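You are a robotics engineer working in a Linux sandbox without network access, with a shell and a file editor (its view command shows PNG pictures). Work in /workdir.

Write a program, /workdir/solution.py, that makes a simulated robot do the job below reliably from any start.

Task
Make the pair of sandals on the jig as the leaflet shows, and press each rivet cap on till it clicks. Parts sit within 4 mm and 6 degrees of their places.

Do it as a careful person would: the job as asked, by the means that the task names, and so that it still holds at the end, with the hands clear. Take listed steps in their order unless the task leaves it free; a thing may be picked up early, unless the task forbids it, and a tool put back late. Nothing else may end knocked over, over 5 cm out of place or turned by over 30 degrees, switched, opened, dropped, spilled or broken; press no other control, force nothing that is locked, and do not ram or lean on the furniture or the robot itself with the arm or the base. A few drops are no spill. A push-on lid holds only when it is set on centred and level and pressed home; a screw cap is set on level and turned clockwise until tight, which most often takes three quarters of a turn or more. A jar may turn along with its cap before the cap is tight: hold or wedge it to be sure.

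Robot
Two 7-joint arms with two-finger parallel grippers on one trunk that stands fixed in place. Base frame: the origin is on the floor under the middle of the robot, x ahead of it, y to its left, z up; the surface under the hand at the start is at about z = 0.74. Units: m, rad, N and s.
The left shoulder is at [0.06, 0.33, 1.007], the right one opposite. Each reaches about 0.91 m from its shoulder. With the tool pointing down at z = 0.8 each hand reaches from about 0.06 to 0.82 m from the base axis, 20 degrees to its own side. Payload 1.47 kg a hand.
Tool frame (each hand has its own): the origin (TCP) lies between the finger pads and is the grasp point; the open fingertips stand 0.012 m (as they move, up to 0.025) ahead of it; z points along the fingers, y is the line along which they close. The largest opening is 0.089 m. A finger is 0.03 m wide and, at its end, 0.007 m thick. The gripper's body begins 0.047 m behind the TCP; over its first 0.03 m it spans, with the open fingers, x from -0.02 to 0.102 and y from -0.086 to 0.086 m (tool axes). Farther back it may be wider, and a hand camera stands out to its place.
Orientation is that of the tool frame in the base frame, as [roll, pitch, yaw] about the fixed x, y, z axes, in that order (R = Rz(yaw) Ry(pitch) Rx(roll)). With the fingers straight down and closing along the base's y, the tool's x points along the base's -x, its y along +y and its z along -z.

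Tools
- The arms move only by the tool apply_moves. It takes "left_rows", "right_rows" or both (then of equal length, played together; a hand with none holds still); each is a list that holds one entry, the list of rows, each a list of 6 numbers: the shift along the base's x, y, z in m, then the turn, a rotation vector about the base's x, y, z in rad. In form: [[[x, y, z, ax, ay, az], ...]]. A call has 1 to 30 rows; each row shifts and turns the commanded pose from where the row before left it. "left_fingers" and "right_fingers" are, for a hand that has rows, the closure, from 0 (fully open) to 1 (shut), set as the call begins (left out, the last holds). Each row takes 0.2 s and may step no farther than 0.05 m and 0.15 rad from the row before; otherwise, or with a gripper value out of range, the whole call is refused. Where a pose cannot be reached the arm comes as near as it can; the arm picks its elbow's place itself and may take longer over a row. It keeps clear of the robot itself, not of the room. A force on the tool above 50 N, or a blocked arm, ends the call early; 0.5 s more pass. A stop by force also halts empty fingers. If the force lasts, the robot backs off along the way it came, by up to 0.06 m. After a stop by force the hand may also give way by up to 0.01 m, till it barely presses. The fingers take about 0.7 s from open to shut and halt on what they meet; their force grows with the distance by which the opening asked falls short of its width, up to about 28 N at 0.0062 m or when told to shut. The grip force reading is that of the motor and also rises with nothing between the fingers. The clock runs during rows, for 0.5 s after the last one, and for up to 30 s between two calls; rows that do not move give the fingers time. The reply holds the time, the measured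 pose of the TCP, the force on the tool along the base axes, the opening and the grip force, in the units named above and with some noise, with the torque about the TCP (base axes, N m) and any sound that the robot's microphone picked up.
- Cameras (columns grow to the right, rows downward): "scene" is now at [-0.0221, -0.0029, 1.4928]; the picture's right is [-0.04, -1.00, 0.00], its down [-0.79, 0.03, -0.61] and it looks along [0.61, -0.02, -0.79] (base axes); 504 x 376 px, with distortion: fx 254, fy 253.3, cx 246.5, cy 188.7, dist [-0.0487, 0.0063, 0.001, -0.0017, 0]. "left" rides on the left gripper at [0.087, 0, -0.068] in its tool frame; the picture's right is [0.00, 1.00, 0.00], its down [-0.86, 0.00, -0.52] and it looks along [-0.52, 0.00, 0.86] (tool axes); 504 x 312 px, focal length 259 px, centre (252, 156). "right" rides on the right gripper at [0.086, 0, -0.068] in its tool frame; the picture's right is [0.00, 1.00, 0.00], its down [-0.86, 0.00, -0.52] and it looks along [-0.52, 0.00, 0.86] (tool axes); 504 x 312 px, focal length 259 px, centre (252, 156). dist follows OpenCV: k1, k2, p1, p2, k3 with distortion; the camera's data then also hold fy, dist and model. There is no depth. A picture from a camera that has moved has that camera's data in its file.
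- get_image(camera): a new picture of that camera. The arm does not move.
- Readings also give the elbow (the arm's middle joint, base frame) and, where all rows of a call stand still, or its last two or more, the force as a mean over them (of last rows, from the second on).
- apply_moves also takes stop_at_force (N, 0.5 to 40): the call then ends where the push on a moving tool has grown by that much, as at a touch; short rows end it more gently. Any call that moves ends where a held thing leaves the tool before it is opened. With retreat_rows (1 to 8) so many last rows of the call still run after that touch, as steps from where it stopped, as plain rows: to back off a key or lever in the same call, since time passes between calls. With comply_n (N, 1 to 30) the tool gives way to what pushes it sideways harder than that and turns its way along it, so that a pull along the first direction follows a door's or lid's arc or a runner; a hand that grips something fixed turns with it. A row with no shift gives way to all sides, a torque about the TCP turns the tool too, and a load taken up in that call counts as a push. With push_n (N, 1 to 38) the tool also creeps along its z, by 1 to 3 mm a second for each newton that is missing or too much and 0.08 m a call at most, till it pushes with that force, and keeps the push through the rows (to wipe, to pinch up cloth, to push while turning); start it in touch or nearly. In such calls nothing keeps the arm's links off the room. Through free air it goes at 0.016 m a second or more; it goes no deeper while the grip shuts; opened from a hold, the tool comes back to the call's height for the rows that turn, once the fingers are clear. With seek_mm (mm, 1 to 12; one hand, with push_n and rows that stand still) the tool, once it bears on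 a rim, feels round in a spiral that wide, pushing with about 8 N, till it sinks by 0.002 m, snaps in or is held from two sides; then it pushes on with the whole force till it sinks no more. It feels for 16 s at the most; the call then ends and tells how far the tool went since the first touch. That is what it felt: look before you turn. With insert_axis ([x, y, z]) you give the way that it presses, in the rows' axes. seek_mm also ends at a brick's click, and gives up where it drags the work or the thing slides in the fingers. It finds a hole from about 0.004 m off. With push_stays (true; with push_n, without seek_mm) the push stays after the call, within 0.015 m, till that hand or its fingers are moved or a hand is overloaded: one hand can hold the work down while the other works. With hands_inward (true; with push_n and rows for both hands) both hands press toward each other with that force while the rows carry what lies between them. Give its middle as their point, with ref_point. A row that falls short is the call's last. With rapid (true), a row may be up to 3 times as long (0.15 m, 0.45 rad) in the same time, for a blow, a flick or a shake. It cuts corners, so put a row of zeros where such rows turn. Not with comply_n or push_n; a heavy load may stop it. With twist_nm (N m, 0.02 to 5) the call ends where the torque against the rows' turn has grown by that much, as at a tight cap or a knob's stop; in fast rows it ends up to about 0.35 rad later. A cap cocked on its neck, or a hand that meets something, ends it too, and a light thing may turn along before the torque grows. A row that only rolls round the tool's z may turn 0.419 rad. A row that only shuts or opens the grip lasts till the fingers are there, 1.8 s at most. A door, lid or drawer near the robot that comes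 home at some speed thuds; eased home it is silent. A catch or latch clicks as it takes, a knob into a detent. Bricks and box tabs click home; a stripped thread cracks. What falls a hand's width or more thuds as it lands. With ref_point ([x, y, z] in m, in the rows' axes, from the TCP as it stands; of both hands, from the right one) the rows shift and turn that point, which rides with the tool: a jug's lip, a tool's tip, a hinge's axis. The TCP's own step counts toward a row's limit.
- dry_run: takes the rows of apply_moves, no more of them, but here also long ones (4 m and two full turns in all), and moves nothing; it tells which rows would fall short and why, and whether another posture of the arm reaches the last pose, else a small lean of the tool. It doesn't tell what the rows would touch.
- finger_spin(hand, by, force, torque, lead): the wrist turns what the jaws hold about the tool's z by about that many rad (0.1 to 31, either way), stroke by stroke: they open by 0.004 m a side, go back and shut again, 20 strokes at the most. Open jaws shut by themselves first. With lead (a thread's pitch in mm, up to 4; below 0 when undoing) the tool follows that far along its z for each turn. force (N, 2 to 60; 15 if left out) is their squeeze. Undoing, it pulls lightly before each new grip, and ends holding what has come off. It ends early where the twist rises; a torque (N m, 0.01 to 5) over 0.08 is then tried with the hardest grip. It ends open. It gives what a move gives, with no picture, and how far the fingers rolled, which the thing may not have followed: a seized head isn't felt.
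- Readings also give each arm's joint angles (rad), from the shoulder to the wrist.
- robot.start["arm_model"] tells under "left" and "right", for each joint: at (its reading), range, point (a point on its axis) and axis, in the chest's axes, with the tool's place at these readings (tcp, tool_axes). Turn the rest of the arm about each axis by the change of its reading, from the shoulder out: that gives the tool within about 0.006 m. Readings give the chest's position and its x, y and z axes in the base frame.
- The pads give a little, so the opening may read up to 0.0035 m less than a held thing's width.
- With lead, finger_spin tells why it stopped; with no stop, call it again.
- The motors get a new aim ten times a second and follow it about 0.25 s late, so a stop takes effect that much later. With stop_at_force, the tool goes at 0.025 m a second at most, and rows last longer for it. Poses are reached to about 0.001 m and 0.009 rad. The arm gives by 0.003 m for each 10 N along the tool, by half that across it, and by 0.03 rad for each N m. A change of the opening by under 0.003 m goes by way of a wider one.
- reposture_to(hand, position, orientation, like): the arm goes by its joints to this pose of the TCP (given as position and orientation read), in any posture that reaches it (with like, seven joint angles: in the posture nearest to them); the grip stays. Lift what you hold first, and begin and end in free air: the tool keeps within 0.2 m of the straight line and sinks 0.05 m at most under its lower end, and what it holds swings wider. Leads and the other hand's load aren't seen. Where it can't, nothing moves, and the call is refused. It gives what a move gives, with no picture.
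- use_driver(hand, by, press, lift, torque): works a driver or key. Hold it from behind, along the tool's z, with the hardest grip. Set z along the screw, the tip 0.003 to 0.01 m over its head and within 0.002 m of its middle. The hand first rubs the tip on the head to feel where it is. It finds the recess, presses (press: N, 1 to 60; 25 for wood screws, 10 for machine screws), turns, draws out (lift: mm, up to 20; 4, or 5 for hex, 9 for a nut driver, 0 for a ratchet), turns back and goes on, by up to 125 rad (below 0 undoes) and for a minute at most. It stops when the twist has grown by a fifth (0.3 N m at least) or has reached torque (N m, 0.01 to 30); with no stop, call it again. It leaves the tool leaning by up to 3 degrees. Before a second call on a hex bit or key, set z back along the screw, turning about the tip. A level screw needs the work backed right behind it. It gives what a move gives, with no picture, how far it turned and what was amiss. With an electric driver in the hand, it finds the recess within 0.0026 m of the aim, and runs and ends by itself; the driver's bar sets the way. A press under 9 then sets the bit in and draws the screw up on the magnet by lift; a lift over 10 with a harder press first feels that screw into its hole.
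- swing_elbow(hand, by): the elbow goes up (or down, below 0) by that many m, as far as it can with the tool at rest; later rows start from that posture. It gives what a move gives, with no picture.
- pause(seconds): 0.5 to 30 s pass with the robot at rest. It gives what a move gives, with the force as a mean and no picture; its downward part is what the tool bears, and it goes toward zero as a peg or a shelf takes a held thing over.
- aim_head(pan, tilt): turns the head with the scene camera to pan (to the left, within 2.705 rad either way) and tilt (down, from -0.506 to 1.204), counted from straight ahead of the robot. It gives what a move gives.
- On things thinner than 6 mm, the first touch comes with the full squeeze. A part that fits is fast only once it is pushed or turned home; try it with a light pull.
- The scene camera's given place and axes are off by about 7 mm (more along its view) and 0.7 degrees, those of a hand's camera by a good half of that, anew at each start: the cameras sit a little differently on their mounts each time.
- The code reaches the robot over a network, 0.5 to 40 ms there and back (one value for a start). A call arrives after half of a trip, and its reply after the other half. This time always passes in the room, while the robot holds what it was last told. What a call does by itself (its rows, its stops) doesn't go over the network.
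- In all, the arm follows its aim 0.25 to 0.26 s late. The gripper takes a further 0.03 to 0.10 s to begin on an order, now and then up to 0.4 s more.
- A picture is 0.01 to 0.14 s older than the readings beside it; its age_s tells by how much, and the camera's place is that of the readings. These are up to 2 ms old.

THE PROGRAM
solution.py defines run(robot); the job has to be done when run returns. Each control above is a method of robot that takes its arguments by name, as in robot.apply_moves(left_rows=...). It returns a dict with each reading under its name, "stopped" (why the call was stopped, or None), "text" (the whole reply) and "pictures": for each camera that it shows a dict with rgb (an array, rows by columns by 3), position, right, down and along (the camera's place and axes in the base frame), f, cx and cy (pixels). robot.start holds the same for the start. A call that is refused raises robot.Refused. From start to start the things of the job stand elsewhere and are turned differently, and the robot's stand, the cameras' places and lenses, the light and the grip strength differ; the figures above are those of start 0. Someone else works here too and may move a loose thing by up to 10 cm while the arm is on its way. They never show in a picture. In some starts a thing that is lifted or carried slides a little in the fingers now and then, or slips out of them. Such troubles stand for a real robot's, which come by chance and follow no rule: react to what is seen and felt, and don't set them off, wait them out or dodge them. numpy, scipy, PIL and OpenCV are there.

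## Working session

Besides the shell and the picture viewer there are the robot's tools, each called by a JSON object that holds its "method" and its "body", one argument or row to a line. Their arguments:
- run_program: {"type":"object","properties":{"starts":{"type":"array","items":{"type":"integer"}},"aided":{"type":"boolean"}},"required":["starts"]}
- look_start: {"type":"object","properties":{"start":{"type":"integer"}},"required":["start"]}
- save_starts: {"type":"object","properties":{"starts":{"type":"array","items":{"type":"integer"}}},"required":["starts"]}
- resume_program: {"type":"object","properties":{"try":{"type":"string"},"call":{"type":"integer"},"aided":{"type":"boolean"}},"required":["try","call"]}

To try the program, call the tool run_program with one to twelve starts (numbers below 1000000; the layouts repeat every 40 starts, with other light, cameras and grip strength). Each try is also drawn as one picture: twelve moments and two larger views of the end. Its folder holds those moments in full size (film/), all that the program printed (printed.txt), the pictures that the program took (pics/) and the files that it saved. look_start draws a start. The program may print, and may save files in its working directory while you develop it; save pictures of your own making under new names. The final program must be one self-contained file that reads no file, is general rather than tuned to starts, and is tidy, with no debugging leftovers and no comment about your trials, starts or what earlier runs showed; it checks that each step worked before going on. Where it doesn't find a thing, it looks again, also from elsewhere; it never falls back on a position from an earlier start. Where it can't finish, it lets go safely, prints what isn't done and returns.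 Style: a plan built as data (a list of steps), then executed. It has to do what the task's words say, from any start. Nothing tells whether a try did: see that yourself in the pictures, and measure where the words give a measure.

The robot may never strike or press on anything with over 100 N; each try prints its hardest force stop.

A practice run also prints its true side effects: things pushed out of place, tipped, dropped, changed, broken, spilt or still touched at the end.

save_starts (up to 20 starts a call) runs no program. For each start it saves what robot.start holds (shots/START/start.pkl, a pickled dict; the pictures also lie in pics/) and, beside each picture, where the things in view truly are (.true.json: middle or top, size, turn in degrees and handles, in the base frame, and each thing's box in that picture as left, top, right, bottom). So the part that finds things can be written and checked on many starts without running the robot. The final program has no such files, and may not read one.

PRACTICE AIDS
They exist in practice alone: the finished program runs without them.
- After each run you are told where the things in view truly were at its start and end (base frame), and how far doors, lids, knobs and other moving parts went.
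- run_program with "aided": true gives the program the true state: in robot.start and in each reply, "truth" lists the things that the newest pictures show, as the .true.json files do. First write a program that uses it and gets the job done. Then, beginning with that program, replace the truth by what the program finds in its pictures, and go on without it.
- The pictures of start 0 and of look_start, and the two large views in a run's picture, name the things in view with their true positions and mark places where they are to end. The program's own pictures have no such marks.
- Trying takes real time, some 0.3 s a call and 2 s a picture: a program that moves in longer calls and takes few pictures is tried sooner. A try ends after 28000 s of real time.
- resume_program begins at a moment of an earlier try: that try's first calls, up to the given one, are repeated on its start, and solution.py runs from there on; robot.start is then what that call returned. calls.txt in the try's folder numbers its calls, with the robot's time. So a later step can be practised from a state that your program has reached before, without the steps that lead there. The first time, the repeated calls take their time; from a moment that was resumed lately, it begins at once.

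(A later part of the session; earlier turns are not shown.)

```bash
cd /workdir && cat src/kin.py src/parts.py src/devtail.py build.py L
```

```text
import cv2
import numpy as np
from scipy.spatial.transform import Rotation

UP = np.array([0.0, 0.0, 1.0])
DOWN = np.diag([-1.0, 1.0, -1.0])


def turn(vector):
    return cv2.Rodrigues(np.array(vector, float))[0]


def turn_of(matrix):
    return Rotation.from_matrix(matrix).as_rotvec()


def about_z(angle):
    return turn([0.0, 0.0, angle])


def attitude(yaw, lean=0.0):
    """Tool axes: fingers down, turned by yaw; lean > 0 brings the camera's side up."""
    return about_z(yaw) @ turn([0.0, lean, 0.0]) @ DOWN


def wrap(angle):
    return (angle + np.pi) % (2 * np.pi) - np.pi


def unit(vector):
    return vector / np.maximum(np.linalg.norm(vector, axis=-1, keepdims=True), 1e-12)


class Pose:
    """A rigid placement: axes R and origin p."""

    def __init__(self, p=(0.0, 0.0, 0.0), R=np.eye(3)):
        self.p, self.R = np.array(p, float), np.array(R, float)

    def __matmul__(self, other):
        return Pose(self.R @ other.p + self.p, self.R @ other.R)

    def __call__(self, points):
        return np.asarray(points) @ self.R.T + self.p

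    def inv(self):
        return Pose(-self.R.T @ self.p, self.R.T)

    def shifted(self, by):
        return Pose(self.p + by, self.R)

    def raised(self, by):
        return self.shifted(UP * by)

    def nudged(self, step):
        """Shifted by step[:3] and turned about its own origin by step[3:], in the outer axes."""
        return Pose(self.p + step[:3], turn(step[3:]) @ self.R)

    def step_to(self, other):
        return np.r_[other.p - self.p, turn_of(other.R @ self.R.T)]

    @property
    def yaw(self):
        return np.arctan2(self.R[1, 0], self.R[0, 0])

    @property
    def tilt(self):
        return np.arccos(np.clip(self.R[2, 2], -1, 1))


class Chain:
    """Kinematics of one arm, to choose postures that keep its links off the furniture."""

    SWIVELS = np.linspace(-1.6, 1.6, 17)
    HAND_BALLS = np.array([[0, 0, -0.09, 0.045], [0, 0, -0.15, 0.05], [0.085, 0, -0.07, 0.025],
                           [0, 0.055, -0.06, 0.03], [0, -0.055, -0.06, 0.03], [0, 0, -0.005, 0.02]])

    def __init__(self, model, chest):
        self.at = np.array(model["at"])
        self.low, self.high = np.array(model["range"]).T
        self.points = np.array(model["point"]) + chest
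        self.axes = unit(np.array(model["axis"]))
        self.tool = Pose(np.array(model["tcp"]) + chest, turn(turn_of(np.array(model["tool_axes"]).T)))
        self.cross = np.array([np.cross(np.eye(3), axis) for axis in self.axes])

    def forward(self, q):
        """Joint points, joint axes, tool origin and tool axes for each row of joint angles."""
        R, p = np.tile(np.eye(3), (len(q), 1, 1)), np.zeros((len(q), 3))
        points, axes = [], []
        for i, K in enumerate(self.cross):
            points.append(R @ self.points[i] + p)
            axes.append(R @ self.axes[i])
            a = (q[:, i] - self.at[i])[:, None, None]
            R = R @ (np.eye(3) + np.sin(a) * K + (1 - np.cos(a)) * K @ K)
            p = points[-1] - R @ self.points[i]
        return np.stack(points, 1), np.stack(axes, 1), R @ self.tool.p + p, R @ self.tool.R

    def balls(self, q):
        """Centres and radii of balls that cover the links and the hand."""
        points, _, p, R = self.forward(q)
        shoulder, elbow, wrist, head = points[:, 1], points[:, 3], points[:, 5], points[:, 6]
        links = [(shoulder + elbow) / 2, elbow, (2 * elbow + wrist) / 3, (elbow + 2 * wrist) / 3, wrist,
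                 head - 0.08 * R[:, :, 2]]
        hand = np.einsum("nij,kj->nki", R, self.HAND_BALLS[:, :3]) + p[:, None]
        radii = np.r_[0.09, 0.09, 0.08, 0.07, 0.07, 0.06, self.HAND_BALLS[:, 3]]
        return np.concatenate([np.stack(links, 1), hand], 1), radii

    def postures(self, pose):
        """Elbow-up joint angles that reach the pose, one for each swivel of the arm that does."""
        reach = pose.p - 0.25 * pose.R[:, 2] - self.points[0]
        q = np.tile([0.0, 0.3, 0.0, 1.6, 0.0, 1.2, 0.0], (len(self.SWIVELS), 1))
        q[:, 2] = self.SWIVELS
        q[:, 0] = np.arctan2(reach[1], reach[0]) * self.axes[0, 2] - 0.8 * self.SWIVELS
        _, axes, _, R = self.forward(q)
        q[:, 6] = np.arctan2(np.einsum("ni,ni->n", np.cross(R[:, :, 1], pose.R[:, 1]), axes[:, 6]),
                             R[:, :, 1] @ pose.R[:, 1])
        free = [0, 1, 3, 4, 5, 6]
        for _ in range(30):
            points, axes, p, R = self.forward(q)
            error = np.c_[pose.p - p, 0.3 * turn_of(pose.R @ R.transpose(0, 2, 1))]
            miss = np.linalg.norm(error, axis=1)
            if miss.max() < 2e-4:
                break
            J = np.concatenate([np.cross(axes, p[:, None] - points), 0.3 * axes], 2)[:, free]
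            step = np.linalg.solve(J @ J.transpose(0, 2, 1) + 2e-5 * np.eye(6), J @ error[:, :, None])[:, :, 0]
            q[:, free] += step * np.minimum(1, 0.4 / np.abs(step).max(1, keepdims=True))
            q[:, 3] = np.maximum(q[:, 3], 0.45)
        q[:, [4, 6]] = wrap(q[:, [4, 6]])
        return q[(miss < 5e-4) & (q > self.low + 0.06).all(1) & (q < self.high - 0.06).all(1)]

    def strain(self, q):
        """How far each posture is from an easy one."""
        spare = np.minimum(q - self.low, self.high - q)
        spare[:, 3] = np.minimum(spare[:, 3], q[:, 3] - 0.4)
        return 0.5 * q[:, 2] ** 2 + 0.1 * q[:, 4] ** 2 + 12 * (np.maximum(0, 0.45 - spare) ** 2).sum(1)
from see import *

# ---------------------------------------------------------------- the parts
# Sandal axes: x from heel to toe, y to the left, z up from the underside. Outlines are the left foot's, in 0.1 mm.

OUTLINE = np.reshape([
    -997, 48, -997, -44, -986, -88, -976, -117, -962, -145, -945, -171, -922, -193, -858, -234, -799, -251,
    -572, -252, -498, -242, -470, -244, -457, -249, -435, -267, -420, -290, -414, -319, -411, -393, -408, -409,
    -394, -437, -372, -460, -345, -476, -313, -482, -282, -478, -254, -465, -231, -444, -215, -418, -208, -389,
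    -206, -361, -208, -286, -205, -256, -201, -240, -185, -213, -173, -203, -147, -190, -118, -186, -89, -186,
    -17, -200, 136, -260, 283, -334, 306, -353, 323, -382, 331, -452, 342, -480, 361, -505, 388, -521, 402, -527,
    434, -531, 465, -525, 492, -510, 514, -487, 528, -459, 536, -415, 542, -402, 557, -377, 568, -369, 609, -352,
    696, -328, 766, -300, 833, -266, 910, -218, 958, -181, 968, -169, 997, -114, 997, 67, 993, 83, 967, 121,
    945, 142, 847, 212, 783, 251, 676, 304, 592, 337, 565, 351, 545, 373, 534, 401, 530, 446, 515, 488, 494, 509,
    470, 525, 427, 534, 398, 529, 370, 516, 359, 507, 340, 483, 334, 470, 319, 413, 311, 399, 301, 386, 273, 370,
    245, 361, 156, 346, 98, 332, -31, 292, -101, 282, -102, 315, -112, 326, -127, 328, -137, 341, -151, 347,
    -188, 335, -205, 355, -214, 417, -229, 442, -250, 462, -261, 471, -290, 480, -320, 481, -349, 475, -363, 468,
    -387, 449, -403, 422, -412, 393, -415, 333, -425, 306, -443, 283, -469, 268, -484, 264, -620, 262, -650, 265,
    -710, 263, -799, 254, -842, 240, -870, 227, -908, 203, -942, 172, -960, 148, -975, 121], (-1, 2)) * 1e-4
LINER = np.reshape([
    -957, 32, -959, -28, -957, -43, -940, -101, -918, -140, -898, -162, -886, -172, -834, -202, -790, -213,
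    -655, -215, -565, -213, -506, -203, -389, -175, -330, -166, -181, -149, -92, -147, -5, -162, 149, -223,
    296, -297, 311, -299, 626, -299, 671, -296, 741, -270, 835, -222, 909, -172, 932, -152, 941, -140, 955, -114,
    957, -99, 956, 65, 940, 89, 910, 121, 811, 188, 665, 265, 581, 298, 567, 301, 132, 297, 45, 273, -12, 254,
    -85, 238, -129, 230, -249, 220, -323, 218, -413, 219, -533, 226, -608, 227, -713, 223, -743, 218, -787, 214,
    -845, 197, -894, 164, -916, 143, -931, 117, -948, 76], (-1, 2)) * 1e-4
SIDES = {"left": 1, "right": -1}
POSTS = np.array([[0.043, 0.043], [0.043, -0.043], [-0.031, 0.038], [-0.031, -0.038]])
POST_RADIUS, POST_TOP, HOLE_RADIUS = 0.0023, 0.030, 0.0033
SOLE_HEIGHT, BED_HEIGHT, EAR_HEIGHT, EAR_RADIUS = 0.0118, 0.010, 0.0024, 0.009
CAP_RADIUS, CAP_WALL, CAP_HEIGHT, CAP_BORE = 0.0064, 0.0077, 0.009, 0.0026
STRAPS = {  # half span, height and width of the arch; place along the sandal; half distance of the holes
    "red": (0.0315, 0.0286, 0.026, 0.043, 0.043),
    "brown": (0.0267, 0.0466, 0.020, -0.031, 0.038),
}
JIG_HALF, JIG_HEIGHT, POCKET_Y, POCKET_DEPTH, POCKET_PLAY = (0.118, 0.128), 0.020, 0.062, 0.004, 0.001
BOARD_X, BOARD_SIDE, BOARD_HEIGHT = (-0.2, 0.13), 0.4, 0.009  # like the table's edges, counted from the jig
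TABLE_FRONT, TABLE_SIDE = -0.242, 0.495


def for_side(outline, side):
    return outline if side == "left" else (outline * [1, -1])[::-1]


def jig_shape():
    shape = Shape()
    shape.add_rim(np.array([[1, 1], [-1, 1], [-1, -1], [1, -1]]) * JIG_HALF, 0, 1, "blue", True, 0.005)
    for side in SIDES:
        shape.add_rim(pocket_outline(side)[::-1], 0, 1, "blue", True)
    return shape


def pocket_outline(side):
    points, along = resample(for_side(OUTLINE, side), 0.001)
    return points + POCKET_PLAY * along[:, ::-1] * [1, -1] + [0, SIDES[side] * POCKET_Y]


def add_posts(shape, low):
    for post in POSTS:
        shape.add_wall(circle(post, POST_RADIUS, 36), low, POST_TOP - 0.002, "brass", 4)
        shape.add_rim(circle(post, 0.0014), POST_TOP - 0.0005, 1, "brass", step=0.0012)
        shape.add_solid(circle(post, POST_RADIUS - 0.0004, 8), SOLE_HEIGHT, POST_TOP - 0.001)


def sole_shape(side, sunk=0.0):
    shape, outline = Shape(), for_side(OUTLINE, side)
    shape.add_rim(outline, SOLE_HEIGHT - 0.0003, 1, "black")
    shape.add_rim(outline, sunk + 0.0004, -1, "black")
    shape.add_solid(outline, sunk + 0.0004, SOLE_HEIGHT - 0.0003)
    add_posts(shape, SOLE_HEIGHT + 0.004)
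    return shape


def footbed_shape(side, holes=True):
    shape = Shape()
    shape.add_rim(for_side(LINER, side), BED_HEIGHT + 0.0002, 1, "cream", True, 0.0025)
    for post in POSTS if holes else ():
        shape.add_rim(circle(post, HOLE_RADIUS + 0.0001)[::-1], BED_HEIGHT - 0.0002, 1, "light", True, 0.0013)
    shape.add_solid(for_side(OUTLINE, side), 0, BED_HEIGHT)
    return shape


def strap_shape(colour):
    span, height, width, _, hole = STRAPS[colour]
    shape, band = Shape(), Pose(R=[[0, 0, 1], [1, 0, 0], [0, 1, 0]])
    arc = np.c_[np.cos(np.linspace(0, np.pi, 25)), np.sin(np.linspace(0, np.pi, 25))]
    outer, inner = (np.r_[[[a, 0]], arc * [a, b - 0.0035] + [0, 0.0035], [[-a, 0]]]
                    for a, b in ((span, height), (span - 0.0027, height - 0.0027)))
    for line in (outer, inner[::-1]):
        shape.add_wall(line, -width / 2, width / 2, colour, 5, band, False)
        for facing in (-1, 1):
            shape.add_rim(line, facing * width / 2, facing, colour, step=0.0025, frame=band, closed=False)
    shape.add_solid(np.r_[outer, inner[::-1]], -width / 2, width / 2, band)
    ear = np.r_[[[EAR_RADIUS, span]], arc[::2] * EAR_RADIUS + [0, hole], [[-EAR_RADIUS, span]]]
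    eye = circle([0, hole], HOLE_RADIUS, 16)[::-1]
    for end in (Pose(), Pose(R=about_z(np.pi))):
        for facing, z in ((-1, 0), (1, EAR_HEIGHT)):
            shape.add_rim(ear, z, facing, colour, step=0.0018, frame=end, closed=False)
            shape.add_rim(eye, z, facing, colour, step=0.0013, frame=end)
        shape.add_solid(np.r_[ear, ear[:1], eye, eye[:1]], 0, EAR_HEIGHT, end)
    return shape


def cap_shape():
    """Counted from the middle of its wall, with z toward the closed end."""
    shape, ring = Shape(), circle([0, 0], CAP_RADIUS, 32)
    for facing in (-1, 1):
        shape.add_rim(ring, facing * CAP_WALL / 2, facing, "brass", step=0.001)
    shape.add_wall(ring, -CAP_WALL / 2, CAP_WALL / 2, "brass", 6)
    shape.add_solid(ring[::2], -CAP_WALL / 2, CAP_WALL / 2)
    return shape


JIG = jig_shape()
SHAPES = {"cap": cap_shape(),
          **{f"{side} sole": sole_shape(side) for side in SIDES},
          **{f"{side} footbed": footbed_shape(side) for side in SIDES},
          **{f"{colour} strap": strap_shape(colour) for colour in STRAPS}}


def floor_under(jig, point):
    """The height of the jig, the board or the table at a place."""
    x, y, _ = jig.inv()(point)
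    if abs(x) < JIG_HALF[0] and abs(y) < JIG_HALF[1]:
        return jig.p[2]
    on_board = BOARD_X[0] < x < BOARD_X[1] and abs(y) < BOARD_SIDE
    return jig.p[2] - JIG_HEIGHT - (0 if on_board else BOARD_HEIGHT)


def on_table(jig, point):
    x, y, _ = jig.inv()(point)
    return TABLE_FRONT - 0.03 < x < 0.26 and abs(y) < TABLE_SIDE + 0.03


# ---- development only
import pickle, time
_LOG = open("log.txt", "w")
_N = [0]


def log(*a):
    print(*a, file=_LOG, flush=True)


def _picture(self, camera):
    r = self.robot.get_image(camera=camera)
    _C[0] += 1
    pic = dict(r["pictures"][camera])
    h = self.hands.get(camera)
    pickle.dump((pic, {k: v for k, v in self.readings.items() if k not in ("pictures", "arm_model")}, r.get("truth"),
                 (h.mount, h.gains) if h else None, (self.jig.p, self.jig.R) if self.jig else None), open(f"v{_N[0]:03d}.pkl", "wb"))
    log(f"   [pic v{_N[0]:03d} {camera}]")
    _N[0] += 1
    return View(pic)


_call = Rig.call
_C = [0]


def _logged(self, control, **a):
    _C[0] += 1
    try:
        r = _call(self, control, **a)
    except Trouble as e:
        log("   REFUSED", control, e)
        raise
    s = a.get("hand") or ("left" if "left_rows" in a else "right")
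    h = self.hands[s]
    extra = {k: v for k, v in r.items() if k not in self.robot.start and k != "truth" and "mean force" not in k and "allow" not in k}
    opts = {k: (round(v, 3) if isinstance(v, float) else v) for k, v in a.items() if "rows" not in k and k not in ("hand", "position", "orientation", "like")}
    log(f"   t{r['time']:.1f} {control[:5]} {s[0]} n{len(a.get(s + '_rows', [[]])[0])} p{np.round(h.pose.p, 4)} w{h.opening:.4f} f{h.reading('wrist_force')} q{np.round(h.joints, 1)}", opts or "", r["stopped"] or "", extra or "")
    return r


Rig.picture, Rig.call = _picture, _logged
np.set_printoptions(suppress=True, linewidth=200)
_RESUME, _UNTIL = None, None
_plan, _Job = plan, Job


def _mark(job, name):
    robot, readings = job.rig.robot, job.rig.readings
    job.rig.robot = job.rig.readings = None
    index = [step[0] for step in _plan()].index(name)
    import io
    class P(pickle.Pickler):
        def persistent_id(self, o):
            if isinstance(o, Shape):
                return [k for k, v in SHAPES.items() if v is o][0]
            if isinstance(o, type) and o.__name__ in globals() and o.__module__ == Pose.__module__:
                return "class " + o.__name__
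    with open(f"state{index:02d}.pkl", "wb") as f:
        P(f).dump(job)
    job.rig.robot, job.rig.readings = robot, readings
    return f"(step {index}, call {_C[0]}, cpu {time.process_time():.0f})"


def _restore(data, robot):
    import io
    class U(pickle.Unpickler):
        def persistent_load(self, pid):
            return (_Job if pid == "class Job" else globals()[pid[6:]]) if pid.startswith("class ") else SHAPES[pid]
    job = U(io.BytesIO(data)).load()
    job.rig.robot, job.rig.readings = robot, robot.start
    return job


def _patch(job):
    job.rig.sounds = []
    for t in job.loose:
        if t.kind == "cap" and _RESUME[0] == 12: t.pose = Pose(t.middle)


_run = run


def run(robot):
    global plan
    steps = _plan()[_RESUME[0] if _RESUME else 0:_UNTIL]
    plan = lambda: steps
    if _RESUME:
        import base64
        _C[0] = _RESUME[1]
        saved = _restore(base64.b64decode(_RESUME[2]), robot)
        _patch(saved)
        _Job.__init__ = lambda self, robot: self.__dict__.update(saved.__dict__)
    _run(robot)
import re, sys
job = sys.argv[1] if len(sys.argv) > 1 else 'job'
dev = len(sys.argv) > 2 and sys.argv[2] == 'dev'
names = ['kin', 'see', 'parts', 'find', 'arm'] + job.split(',')
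out, imports = [], []
for n in names:
    s = open(f'/workdir/src/{n}.py').read()
    s = re.sub(r'^from (kin|see|parts|find|arm|job\w*|bench|grip) import \*\n', '', s, flags=re.M)
    for m in re.findall(r'^(?:import|from) .*\n', s, flags=re.M):
        if m not in imports: imports.append(m)
    s = re.sub(r'^(?:import|from) .*\n', '', s, flags=re.M)
    if not dev:
        s = re.sub(r'^ *log\(.*\n', '', s, flags=re.M)
    out.append(s.strip('\n'))
std = sorted(i for i in imports if not re.search('cv2|numpy|scipy', i))
lib = sorted((i for i in imports if re.search('cv2|numpy|scipy', i)), key=lambda i: (i.startswith('from'), i))
try: head = open('/workdir/src/head.txt').read()
except FileNotFoundError: head = ''
text = head + ''.join(std) + ('\n' if std else '') + ''.join(lib) + '\n' + '\n\n\n'.join(out) + '\n'
if dev:
    text += open('/workdir/src/devtail.py').read()
    opts = dict(a.split('=') for a in sys.argv[3:])
    if 'until' in opts: text += f"_UNTIL = {opts['until']}\n"
    if 'run' in opts:
        import base64
        k = int(opts['step'])
        call = int(re.search(rf'\(step {k}, call (\d+)', open(f"/workdir/runs/{opts['run']}/log.txt").read())[1])
        text += f"_RESUME = ({k}, {call}, {base64.b64encode(open(f'/workdir/runs/' + opts['run'] + f'/state{k:02d}.pkl', 'rb').read())!r})\n"
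        print('resume', opts['run'], 'call', call)
open('/workdir/solution.py', 'w').write(text)
compile(text, 'solution.py', 'exec')
print(len(text.splitlines()), 'lines')
#!/bin/bash
# short view of a run's log: L run [pattern to drop]
grep -v '^   t[0-9]\|pic v' /workdir/runs/$1*/log.txt | grep -v "${2:-zzzz}" | cut -c1-${W:-170}
```

```bash
cd /workdir && cat src/see.py src/find.py
```

```text
import cv2
from functools import cached_property
from kin import *

# ---------------------------------------------------------------- pictures

LUMA = np.array([0.299, 0.587, 0.114], np.float32)
WOOD = np.array([160.0, 140.0, 105.0])
FINGER_HALF = 0.015
CAMERA = Pose([0.0865, 0.0, -0.0672], turn([0.0, -0.5437, 0.0]) @ about_z(np.pi / 2))  # in a hand's tool axes


def ramp(x, low, high):
    return np.clip((x - low) / (high - low), 0, 1)


def log_ratio(rgb, a, b):
    return np.log((rgb[..., a] + 6) / (rgb[..., b] + 6))


# How much a white-balanced colour looks like each material, from 0 to 1.
TINTS = {
    "blue": lambda c: ramp(log_ratio(c, 2, 0), -0.2, 0.2) * ramp(c[..., 2], 35, 70),
    "black": lambda c: ramp(c[..., 0], 95, 55) * ramp(c[..., 2], 100, 65) * ramp(log_ratio(c, 0, 2), 0.55, 0.25),
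    "brown": lambda c: ramp(log_ratio(c, 0, 1), 0.24, 0.44) * ramp(log_ratio(c, 1, 2), 0.95, 0.7),
    "red": lambda c: ramp(log_ratio(c, 0, 1) - log_ratio(c, 1, 2), 0.2, 0.55),
    "brass": lambda c: ramp(log_ratio(c, 1, 2), 0.45, 0.8) * ramp(log_ratio(c, 0, 1), 0.65, 0.45),
    "cream": lambda c: 2.2 * np.log(c[..., 2] + 10) - 1.2 * np.log(c[..., 0] + 10),
    "light": lambda c: np.log(c @ LUMA + 20),
}


def tip_depth(opening):
    """How far the fingertips stand ahead of the TCP; the fingers swing on links."""
    return np.sqrt(0.055 ** 2 - (opening / 2 - 0.0088) ** 2) - 0.030


def disc(size):
    return cv2.getStructuringElement(cv2.MORPH_ELLIPSE, (size, size))


def box_corners(x, y, z):
    return np.array([[a, b, c] for a in x for b in y for c in z])


class View:
    """A picture with its camera's geometry."""

    def __init__(self, picture):
        axes = np.stack([picture["right"], picture["down"], picture["along"]], 1)
        self.given = self.eye = Pose(picture["position"], turn(turn_of(axes)))
        self.raw = self.rgb = np.asarray(picture["rgb"], np.float32)
        self.given_focal = self.focal = np.array([picture["f"], picture.get("fy", picture["f"])])
        self.centre = np.array([picture["cx"], picture["cy"]]) - 0.5
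        self.radial = np.array(picture.get("dist", [0.0, 0.0]))[:2]
        self.clear = np.ones(self.rgb.shape[:2], np.uint8)

    @cached_property
    def unstitched(self):
        """The picture without thin bright lines, such as the seams of a strap."""
        return cv2.morphologyEx(cv2.GaussianBlur(self.rgb, (0, 0), 0.6), cv2.MORPH_OPEN, disc(5))

    @cached_property
    def likeness(self):
        """How much each pixel looks like a cap, like a strap, and like a red one."""
        brass = np.float32(TINTS["brass"](cv2.GaussianBlur(self.rgb, (0, 0), 0.8)))
        leather, red = (np.float32(TINTS[tint](self.unstitched)) for tint in ("brown", "red"))
        return {"cap": cv2.morphologyEx(cv2.morphologyEx(brass, cv2.MORPH_CLOSE, disc(3)), cv2.MORPH_OPEN, disc(3)),
                "red strap": leather * red,
                "brown strap": cv2.morphologyEx(leather, cv2.MORPH_CLOSE, disc(3)) * (1 - cv2.dilate(ramp(red, 0.5, 1), disc(7)))}

    def correct(self, mount):
        """Apply a camera's mounting error: shift, turn and relative change of focal length."""
        self.eye = self.given @ Pose(mount[:3], turn(mount[3:6]))
        self.focal = self.given_focal * (1 + mount[6])
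        return self

    def balance(self, gains):
        """Take out the camera's colour cast, and even out its exposure on whatever has the colour of wood."""
        rgb = self.raw * np.float32(gains)
        some = cv2.blur(rgb, (3, 3))[::3, ::3]
        wood = some[(np.abs(log_ratio(some, 0, 1) - 0.13) < 0.08) & (np.abs(log_ratio(some, 1, 2) - 0.29) < 0.1)]
        self.rgb = rgb * np.float32(WOOD[1] / np.percentile(wood[:, 1], 45) if len(wood) > 1000 else 1)
        return self

    def project(self, points):
        c = (np.asarray(points) - self.eye.p) @ self.eye.R
        xy = c[..., :2] / np.maximum(c[..., 2:], 0.01)
        r2 = np.minimum((xy ** 2).sum(-1, keepdims=True), 3.0)
        return xy * (1 + self.radial[0] * r2 + self.radial[1] * r2 ** 2) * self.focal + self.centre

    def on_level(self, pixel, height):
        """The point at this height that a pixel of a hand camera shows."""
        ray = self.eye.R @ np.r_[(pixel - self.centre) / self.focal, 1.0]
        return self.eye.p + ray * (height - self.eye.p[2]) / min(ray[2], -0.05)

    def hide(self, points, margin=3):
        """Mark what lies behind this convex body as unseen."""
        hull = cv2.convexHull(np.round(self.project(points)).astype(np.int32))
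        cv2.fillConvexPoly(self.clear, hull, 0)
        cv2.polylines(self.clear, [hull], True, 0, 2 * margin)

    def hide_shape(self, shape, pose, margin=3):
        self.clear[cv2.dilate(shape.silhouette(self, pose), np.ones((2 * margin + 1,) * 2)) > 0] = 0

    def hide_fingers(self, tool, opening, margin=3):
        tip, gap = tip_depth(opening), opening / 2
        for side in (-1, 1):
            for half, inner, outer, near, far in ((FINGER_HALF, 0, 0.007, 0, 0.02), (0.016, 0, 0.012, 0.017, 0.05),
                                                  (0.02, 0, 0.021, 0.042, 0.075)):
                self.hide(tool(box_corners((-half, half), (side * (gap + inner), side * (gap + outer)),
                                           (tip - near, tip - far))), margin)
        return self

    def sample(self, image, pixels):
        pixels = np.asarray(pixels, np.float32)
        grid = pixels.reshape(-1, pixels.shape[-2], 2)
        values = cv2.remap(image, grid[..., 0], grid[..., 1], cv2.INTER_LINEAR)
        return values.reshape(pixels.shape[:-1] + image.shape[2:])

    def shows(self, pixels):
        return self.sample(self.clear, pixels) > 0


# ---------------------------------------------------------------- edge models

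class Shape:
    """A rigid part as points on its edges, each with the normals of the two faces that meet there."""

    def __init__(self):
        self.points, self.tangents, self.first, self.second = (np.zeros((0, 3)) for _ in range(4))
        self.tints, self.drawn = np.zeros(0, "U8"), np.zeros(0, bool)
        self.faces, self.corners = [], np.zeros((0, 3))

    def add(self, points, tangents, first, second, tint, drawn=False):
        """Edges show where they are the part's outline; drawn ones wherever their first face shows."""
        for name, rows in (("points", points), ("tangents", tangents), ("first", first), ("second", second)):
            setattr(self, name, np.r_[getattr(self, name), np.broadcast_to(rows, np.shape(points))])
        self.tints = np.r_[self.tints, [tint] * len(points)]
        self.drawn = np.r_[self.drawn, [drawn] * len(points)]

    def add_rim(self, outline, height, facing, tint, drawn=False, step=0.003, frame=Pose(), closed=True):
        """The edge of a flat face that lies to the left of its outline and looks up (1) or down (-1)."""
        flat, along = resample(outline, step, closed)
        points, along = np.c_[flat, np.full(len(flat), height)], np.c_[along, np.zeros(len(flat))]
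        self.add(frame(points), along @ frame.R.T, facing * frame.R[:, 2], np.cross(along, UP) @ frame.R.T, tint, drawn)

    def add_wall(self, outline, low, high, tint, count=3, frame=Pose(), closed=True):
        """The upright side of a prism: it shows an edge wherever it turns away from the camera."""
        ring = np.c_[outline, np.zeros(len(outline))]
        normals = np.cross(unit(np.roll(ring, -1, 0) - ring), UP) @ frame.R.T
        inner = slice(None) if closed else slice(1, -1)
        for share in (np.arange(count) + 0.5) / count:
            self.add(frame(ring + UP * (low + share * (high - low)))[inner], frame.R[:, 2], normals[inner],
                     np.roll(normals, 1, 0)[inner], tint)

    def add_solid(self, outline, low, high, frame=Pose()):
        """A prism that hides what lies behind it."""
        bottom, top = (frame(np.c_[outline, np.full(len(outline), z)]) for z in (low, high))
        self.corners = np.r_[self.corners, bottom, top]
        self.faces += [bottom[None], top[None], np.stack([bottom, top, np.roll(top, -1, 0), np.roll(bottom, -1, 0)], 1)]

    @property
    def middle(self):
        return (self.corners.min(0) + self.corners.max(0)) / 2

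    def silhouette(self, view, pose):
        mask = np.zeros(view.clear.shape, np.uint8)
        for faces in self.faces:
            for face in np.round(view.project(pose(faces)) * 16).astype(np.int32):
                cv2.fillPoly(mask, [face], 1, shift=4)
        return mask


def resample(outline, step, closed=True):
    """Evenly spaced points on a line, with its direction at each."""
    line = np.r_[outline, outline[:1]] if closed else np.asarray(outline)
    run = np.r_[0, np.cumsum(np.linalg.norm(np.diff(line, axis=0), axis=1))]
    count = max(int(round(run[-1] / step)), 2)
    marks = (np.arange(count) + 0.5) * run[-1] / count
    before, points, after = (np.stack([np.interp(marks + d, run, axis) for axis in line.T], 1)
                             for d in (-0.3 * step, 0, 0.3 * step))
    return points, unit(after - before)


def circle(centre, radius, count=24):
    angles = np.arange(count) * 2 * np.pi / count
    return np.asarray(centre) + radius * np.c_[np.cos(angles), np.sin(angles)]


def visible_edges(view, shape, pose):
    """Indices, pixels and outward picture directions of the edge points that this view should show."""
    sight = unit(pose.inv()(view.eye.p) - shape.points)
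    first, second = (sight * shape.first).sum(1), (sight * shape.second).sum(1)
    thin_wall = (second > 0) & (second < 0.25) & (shape.tints == "blue")
    index = np.flatnonzero(np.where(shape.drawn, (first > 0.1) & ~thin_wall, first * second < 0))
    if not len(index):
        return index, np.zeros((0, 2)), np.zeros((0, 2))
    points, drawn = shape.points[index], shape.drawn[index]
    outward = shape.second[index] + shape.first[index] * ~drawn[:, None]
    pixels = view.project(pose(points))
    normals = unit(view.project(pose(points + 1e-4 * shape.tangents[index])) - pixels)[:, ::-1] * [1, -1]
    normals *= np.sign(((view.project(pose(points + 1e-4 * outward)) - pixels) * normals).sum(1))[:, None]
    keep = view.shows(pixels + 2 * normals) & view.shows(pixels - 2 * normals)
    if shape.faces:
        keep &= drawn | (view.sample(shape.silhouette(view, pose), pixels + 2.2 * normals) == 0)
    return index[keep], pixels[keep], normals[keep]


def match_edges(view, shape, pose, reach):
    """Search across each expected edge for the real one: indices, pixels found, directions and weights."""
    index, pixels, normals = visible_edges(view, shape, pose)
    if not len(index):
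        return index, pixels, normals, np.zeros(0)
    offsets = np.arange(-reach - 2.5, reach + 2.6, 0.25)
    lines = pixels[:, None] + offsets[:, None] * normals[:, None]
    aside = normals[:, None, ::-1] * [0.7, -0.7]
    picture = view.unstitched if shape.tints[0] in ("brown", "red") else view.rgb
    colours = (view.sample(picture, lines + aside) + view.sample(picture, lines - aside)) / 2
    likeness = np.zeros(colours.shape[:2], np.float32)
    for tint in set(shape.tints[index]):
        rows = shape.tints[index] == tint
        likeness[rows] = TINTS[tint](colours[rows])
    seen = view.shows(lines)
    drop = np.minimum(likeness[:, 4:-16] - likeness[:, 16:-4], 0.8) * (seen[:, 4:-16] & seen[:, 16:-4])
    drop += 0.25 * np.minimum(likeness[:, 8:-12] - likeness[:, 12:-8], 0.8) * (drop > 0)
    best = (drop * (1 - 0.45 * (offsets[10:-10] / reach) ** 2)).argmax(1)
    rows = np.arange(len(index))
    around = colours[rows[:, None], best[:, None] + np.arange(21)]
    change = around[:, 4] - around[:, 16]
    grey = change @ LUMA
    axis = grey[:, None] * LUMA + 0.03 * (change - grey[:, None])
    level = np.einsum("nsc,nc->ns", around, axis)
    slope = level[:, :-4] - level[:, 4:]
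    peak = slope[:, 4:-4].argmax(1) + 4
    crest = np.maximum(slope - 0.5 * slope[rows, peak][:, None], 0) * (np.abs(np.arange(17) - peak[:, None]) <= 4)
    shift = offsets[best + 2] + 0.25 * (crest @ np.arange(17)) / (crest.sum(1) + 1e-9)
    weights = ramp(drop[rows, best], 0.12, 0.45) * (crest.sum(1) > 0)
    return index, pixels + shift[:, None] * normals, normals, weights


def solve(misses, weights, values, prior, scale, steps=3):
    """Robust least squares: misses(values) in pixels; prior(values) in standard deviations."""
    probes = np.eye(len(values)) * 1e-5
    for _ in range(steps):
        r, s = misses(values), prior(values)
        J = np.stack([misses(values + d) - r for d in probes], 1) / 1e-5
        S = np.stack([prior(values + d) - s for d in probes], 1) / 1e-5
        w = weights / (1 + (r / scale) ** 2) ** 2 / max(scale, 1.0) ** 2
        values = values - np.linalg.solve(J.T @ (w[:, None] * J) + S.T @ S, J.T @ (w * r) + S.T @ s)
    return values


def fit_pose(views, shape, guess, spread, reaches=(8, 5, 3, 2, 2), carriers=None):
    """Move a shape onto its edges in the views. Gives the pose and the share of its edges that were found.

    spread is how far the guess may be off, along and about its outer axes. With carriers (one pose for
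    each view) the guess and the result are counted in the carrier's frame.
    """
    carriers = carriers or [Pose()] * len(views)
    step = np.zeros(6)

    def misses(values):
        pose = guess.nudged(values)
        return np.concatenate([((view.project((carrier @ pose)(shape.points[index])) - found) * normals).sum(1)
                               for view, carrier, (index, found, normals, _) in zip(views, carriers, matches)])

    for reach in reaches:
        matches = [match_edges(view, shape, carrier @ guess.nudged(step), reach)
                   for view, carrier in zip(views, carriers)]
        weights = np.concatenate([match[3] for match in matches])
        if weights.sum() < 8:
            return guess, 0.0
        step = solve(misses, weights, step, lambda values: values / spread, max(0.5 * reach, 0.9))
    return guess.nudged(step), float(np.mean(weights * ramp(np.abs(misses(step)), 1.6, 0.8)))
from parts import *
from scipy import fft

# ---------------------------------------------------------------- finding things


class TopView:
    """Pictures laid out on a level plane, for finding flat outlines."""

    def __init__(self, views, corner, size, height, cell=0.003):
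        self.corner, self.cell, self.height = np.array(corner[:2]), cell, height
        x, y = np.meshgrid(*(low + np.arange(0, length, cell) for low, length in zip(self.corner, size)))
        grid = np.stack([x, y, np.full_like(x, height)], -1)
        self.layers = []
        for view in views:
            pixels = view.project(grid)
            self.layers.append((view.sample(cv2.GaussianBlur(view.rgb, (0, 0), 0.6), pixels), view.shows(pixels)))

    def usual_colour(self):
        return np.median(np.concatenate([rgb[shown] for rgb, shown in self.layers]), 0)

    def slopes(self, tint):
        """The direction in which a tint grows, as a complex number of length 1 where it does so clearly."""
        total, count = 0.0, 0.0
        for rgb, shown in self.layers:
            level = cv2.GaussianBlur(np.float32(TINTS[tint](rgb)), (0, 0), 1.0)
            down, right = np.gradient(level)
            shown = cv2.erode(np.uint8(shown), np.ones((5, 5)))
            total = total + shown * (right + 1j * down) / np.maximum(np.hypot(right, down), 0.04)
            count = count + shown
        return np.complex64(total / np.maximum(count, 1))

    def search(self, shape, tint, yaws, count=3):
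        """The best places of a shape's upper outline, as poses."""
        rows = (shape.tints == tint) & (shape.first[:, 2] > 0.9)
        points, inward = shape.points[rows], -shape.second[rows]
        slopes = self.slopes(tint)
        size = [fft.next_fast_len(length + int(0.11 / self.cell)) for length in slopes.shape]
        spectrum, found = fft.fft2(slopes, size), []
        for yaw in yaws:
            R = about_z(yaw)
            column, row = np.round((points @ R.T)[:, :2] / self.cell).astype(int).T
            stencil = np.zeros(size, np.complex64)
            np.add.at(stencil, (row, column), (inward @ R.T)[:, :2] @ [1, 1j])
            scores = fft.ifft2(spectrum * fft.fft2(stencil).conj()).real[:len(slopes), :slopes.shape[1]]
            place = np.unravel_index(scores.argmax(), scores.shape)
            origin = np.r_[self.corner + self.cell * np.array(place[::-1]), self.height - points[0, 2]]
            found.append((scores[place] / len(points), Pose(origin, R)))
        best = []
        for score, pose in sorted(found, key=lambda item: -item[0]):
            if score > 0.25 and len(best) < count and all(
                    np.linalg.norm(pose.p - other.p) > 0.02 or abs(wrap(pose.yaw - other.yaw)) > 0.4 for other in best):
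                best.append(pose)
        return best


def find_jig(view, height):
    """The jig in a picture of the head camera, or None."""
    view.balance(WOOD / TopView([view], (0.35, -0.4), (0.35, 0.8), height).usual_colour())
    top = TopView([view], (0.15, -0.5), (0.8, 1.0), height)
    fits = [fit_pose([view], JIG, guess, np.r_[0.01, 0.01, 0.001, 0.002, 0.002, 0.05], (3, 2))
            for guess in top.search(JIG, "blue", np.radians(np.arange(-30, 31, 3)))]
    return max((fit for fit in fits if fit[1] > 0.45), key=lambda fit: fit[1], default=(None,))[0]


def white_balance(views, jig):
    """The gains that give the board round the jig the colour of wood."""
    x, y = np.meshgrid(np.arange(-0.19, 0.12, 0.005), np.arange(-0.2, 0.2, 0.005))
    points = jig(np.stack([x, y, np.full_like(x, -JIG_HEIGHT)], -1)[(x < -0.15) | (np.abs(y) > 0.16)])
    colours = np.concatenate([view.sample(view.raw, pixels)[view.shows(pixels)]
                              for view in views for pixels in [view.project(points)]])
    gains = WOOD / np.median(colours / (colours[:, 1:2] + 1), 0)
    return gains / gains[1]


def calibrate(views, jig, height_doubt):
    """How a hand's camera sits on its mount and where the jig is, from several views of the jig."""
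    shape, values = JIG, np.zeros(14)
    spread = np.r_[[0.005] * 3, [0.01] * 3, 0.004, 0.02, 0.02, height_doubt, 0.0005, 0.0005, 0.05, 0.0005]

    def misses(values):
        pose = jig.nudged(values[7:13])
        return np.concatenate([
            ((view.correct(values[:7]).project(pose(shape.points[index] + values[13] * shape.second[index])) - found)
             * normals).sum(1) for view, (index, found, normals, _) in zip(views, matches)])

    guesses = [fit_pose([view], shape, jig, np.r_[[0.02] * 3, 0.01, 0.01, 0.05], (24, 14, 8, 4))[0] for view in views]
    for reach in (6, 4, 2, 2):
        matches = [match_edges(view, shape, guess, min(reach, 3)) for view, guess in zip(views, guesses)]
        weights = np.concatenate([match[3] for match in matches])
        values = solve(misses, weights, values, lambda values: values / spread, 8.0 if reach > 4 else 0.4 * reach, 4)
        guesses = [jig.nudged(values[7:13])] * len(views)
        share = np.sum(weights * ramp(np.abs(misses(values)), 1.6, 0.8)) / max(len(weights), 200)
    return values[:7], guesses[0], share


class Thing:
    """A part as it was seen; score tells how well the pictures bear that out, from 0 to 1."""

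    def __init__(self, kind, pose, score=1.0):
        self.kind, self.pose, self.score = kind, pose, score
        self.shape, self.sort = SHAPES[kind], kind.split()[-1]

    @property
    def middle(self):
        return self.pose(self.shape.middle)

    @property
    def cloud(self):
        return self.pose(np.r_[self.shape.corners, self.shape.points[::2]])

    def covers(self, view, point):
        outline = cv2.convexHull(np.float32(view.project(self.pose(self.shape.corners))))
        return cv2.pointPolygonTest(outline, tuple(view.project(point)), False) > 0

    def same_as(self, other):
        reach = {"cap": 0.011, "strap": 0.04}.get(self.sort, 0.06)
        alike = self.kind == other.kind or (self.sort == other.sort and self.sort != "strap")
        return alike and np.linalg.norm(self.middle - other.middle) < reach


def distinct(things):
    kept = []
    for thing in sorted(things, key=lambda thing: -thing.score):
        if not any(thing.same_as(other) for other in kept):
            kept.append(thing)
    return kept


def colour_map(view, kind):
    return view.likeness[kind] * view.clear


def patches(view, kind, jig, around, reach):
    """The patches of a kind's colour and size near a place: each as a point just over the table."""
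    lift, least, most = (CAP_HEIGHT / 2, 5e-5, 3.5e-4) if kind == "cap" else (0.015, 1.5e-4, 6e-3)
    _, labels, stats, middles = cv2.connectedComponentsWithStats(
        cv2.morphologyEx(np.uint8(colour_map(view, kind) > 0.45), cv2.MORPH_OPEN, disc(3)))
    cut = set(np.r_[labels[0], labels[:, 0], labels[:, -1]]) | {0}
    for label in set(np.flatnonzero(stats[:, cv2.CC_STAT_AREA] > 15)) - cut:
        point = view.on_level(middles[label], jig.p[2] - JIG_HEIGHT + lift)
        point = view.on_level(middles[label], floor_under(jig, point) + lift)
        area = stats[label, cv2.CC_STAT_AREA] * (view.eye.inv()(point)[2] / view.focal[0]) ** 2
        if on_table(jig, point) and least < area < most and np.abs(point - around)[:2].max() < reach:
            yield point


def overlap(view, kind, pose):
    """The pixels of a part's silhouette that have its colour, and those that should or should not have it."""
    inside = SHAPES[kind].silhouette(view, pose)
    if not inside.any():
        return np.zeros(2)
    left, top, width, height = cv2.boundingRect(inside)
    box = np.s_[max(top - 5, 0):top + height + 5, max(left - 5, 0):left + width + 5]
    inside, likeness = inside[box], colour_map(view, kind)[box]
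    around = cv2.dilate(inside, np.ones((9, 9))) - inside
    return np.array([(likeness * inside).sum(), (inside * view.clear[box]).sum() + (likeness * around).sum()])


def fitted(kind, views, guess, reaches=(7, 4, 3, 2, 2)):
    """Fit a part to the views from a guess. One view alone leaves its height close to the guess."""
    shape, sort = SHAPES[kind], kind.split()[-1]
    depth = 0.004 if len(views) > 1 else 0.0003 if sort == "cap" else 0.002
    tilt = {"cap": 0.02, "strap": 0.15}.get(sort, 0.05)
    pose, score = fit_pose(views, shape, guess, np.r_[0.005, 0.005, depth, tilt, tilt, 0.2], reaches)
    if sort in ("cap", "strap"):
        agreed, total = sum(overlap(view, kind, pose) for view in views)
        score = np.sqrt(score * agreed / (total + 10))
    if sort == "strap":
        score *= 1 - 0.3 * ramp(min(pose.tilt - 0.4, abs(pose.tilt - np.pi / 2)), 0.12, 0.4)
    shown = np.any([view.shows(view.project(pose(shape.points))) for view in views], 0).mean()
    return Thing(kind, pose, float(score * ramp(shown, 0.2, 0.75)))


def agreement(thing, view):
    """How well one view shows a part where it is thought to be, from 0 to 1."""
    index, found, normals, weights = match_edges(view, thing.shape, thing.pose, 2)
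    misses = ((view.project(thing.pose(thing.shape.points[index])) - found) * normals).sum(1)
    return float(np.sum(weights * ramp(np.abs(misses), 2.2, 1.2)) / max(len(index), 10))


def flat_guesses(kind, views, jig, around, reach):
    """For each place where the outline fits, the heights at which the part may lie there."""
    top = TopView(views, around - reach - 0.1, [2 * reach + 0.2] * 2, jig.p[2] - JIG_HEIGHT + 0.01, 0.0035)
    for pose in top.search(SHAPES[kind], "black" if "sole" in kind else "cream", np.radians(np.arange(0, 360, 4))):
        sight = pose.p - views[-1].eye.p
        rise = round(float(floor_under(jig, pose.p) - jig.p[2] + JIG_HEIGHT), 4)
        rises = [rise] + [rise + SOLE_HEIGHT] * (rise > 0 and "footbed" in kind) + [0.0] * (rise < 0)
        if on_table(jig, pose.p):
            yield [pose.shifted(sight * rise / sight[2]) for rise in rises]


def strap_guesses(kind, views, jig, point):
    """The ways of standing, leaning or lying whose outlines best cover the leather round a point."""
    view, shape = views[-1], SHAPES[kind]
    evidence = np.float32(2 * colour_map(view, kind) - view.clear)
    slack, guesses = int(0.035 * view.focal[0] / np.linalg.norm(point - view.eye.p)), []
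    padded = np.pad(evidence, slack)
    for lean, count in ((0.0, 18), (0.4, 36), (np.pi / 2, 36)):
        trials = []
        for yaw in np.radians(10) * np.arange(count):
            R = about_z(yaw) @ turn([0, lean, 0])
            pose = Pose(point - R @ shape.middle, R)
            pose = pose.raised(floor_under(jig, point) - pose(shape.corners)[:, 2].min())
            inside = shape.silhouette(view, pose)
            left, top, width, height = cv2.boundingRect(inside)
            if width:
                cover = cv2.matchTemplate(padded[top:top + height + 2 * slack, left:left + width + 2 * slack],
                                          np.float32(inside[top:top + height, left:left + width]), cv2.TM_CCORR)
                _, score, _, shift = cv2.minMaxLoc(cover)
                middle = pose(shape.middle)
                moved = view.on_level(view.project(middle) + shift - slack, middle[2])
                trials.append((score, pose.shifted(moved - middle)))
        guesses += [pose for _, pose in sorted(trials, key=lambda trial: -trial[0])[:2]]
    return guesses


def cap_guesses(kind, views, jig, point):
    """A standing cap and the best lying ones, at the height on which the views agree."""
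    pixel = views[-1].project(point)
    line = np.array([views[-1].on_level(pixel, z) for z in jig.p[2] + np.arange(-0.028, 0.04, 0.001)])
    agreed = sum(view.sample(cv2.blur(colour_map(view, kind), (19, 19)), view.project(line)) for view in views[:-1])
    point = line[(agreed - 3 * np.abs(line[:, 2] - point[2])).argmax()]
    lying = [Pose(point, about_z(yaw) @ turn([0, np.pi / 2, 0])) for yaw in np.radians(np.arange(0, 180, 20))]
    lying.sort(key=lambda pose: -np.divide(*sum(overlap(each, kind, pose) + [0, 1] for each in views)))
    return [Pose(point)] + lying[:2]


def best_fit(kind, views, guesses):
    """The best fit from any of the guesses. A middling one may be caught on wrong edges, so it is shaken."""
    best = max((fitted(kind, views, pose) for pose in guesses), key=lambda thing: thing.score)
    if kind != "cap" and 0.4 < best.score < (0.75 if best.sort == "strap" else 0.85):
        sight = unit(best.middle - views[-1].eye.p)
        shakes = np.r_[np.c_[np.zeros((2, 3)), 0.12 * np.eye(3)[:2]], [np.r_[0.007 * sight, 0, 0, 0]]]
        shaken = [fitted(kind, views, best.pose.nudged(shake), (4, 3, 2, 2)) for shake in np.r_[shakes, -shakes]]
        best = max([best] + shaken, key=lambda thing: thing.score)
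    return best


def find(kind, views, jig, around, reach, known=()):
    """The parts of a kind near a place, the surest first. The last view leads, the others bear it out."""
    sort, things = kind.split()[-1], []
    if sort in ("sole", "footbed"):
        things = [best_fit(kind, views, group) for group in flat_guesses(kind, views, jig, around, reach)]
        return distinct(thing for thing in things if thing.score > 0.55)
    for point in patches(views[-1], kind, jig, around, reach):
        if not any(thing.covers(views[-1], point) for thing in [*known, *things] if thing.score > 0.55):
            others = [view for view in views[:-1] if view.shows(view.project([point]))[0]]
            others.sort(key=lambda view: -np.linalg.norm(view.eye.p - point))
            some = others[-2:] + views[-1:]
            guesses = (cap_guesses if sort == "cap" else strap_guesses)(kind, some, jig, point)
            things += [best_fit(kind, some, guesses)] if guesses else []
    return distinct(thing for thing in things if thing.score > (0.3 if sort == "cap" else 0.42))
```

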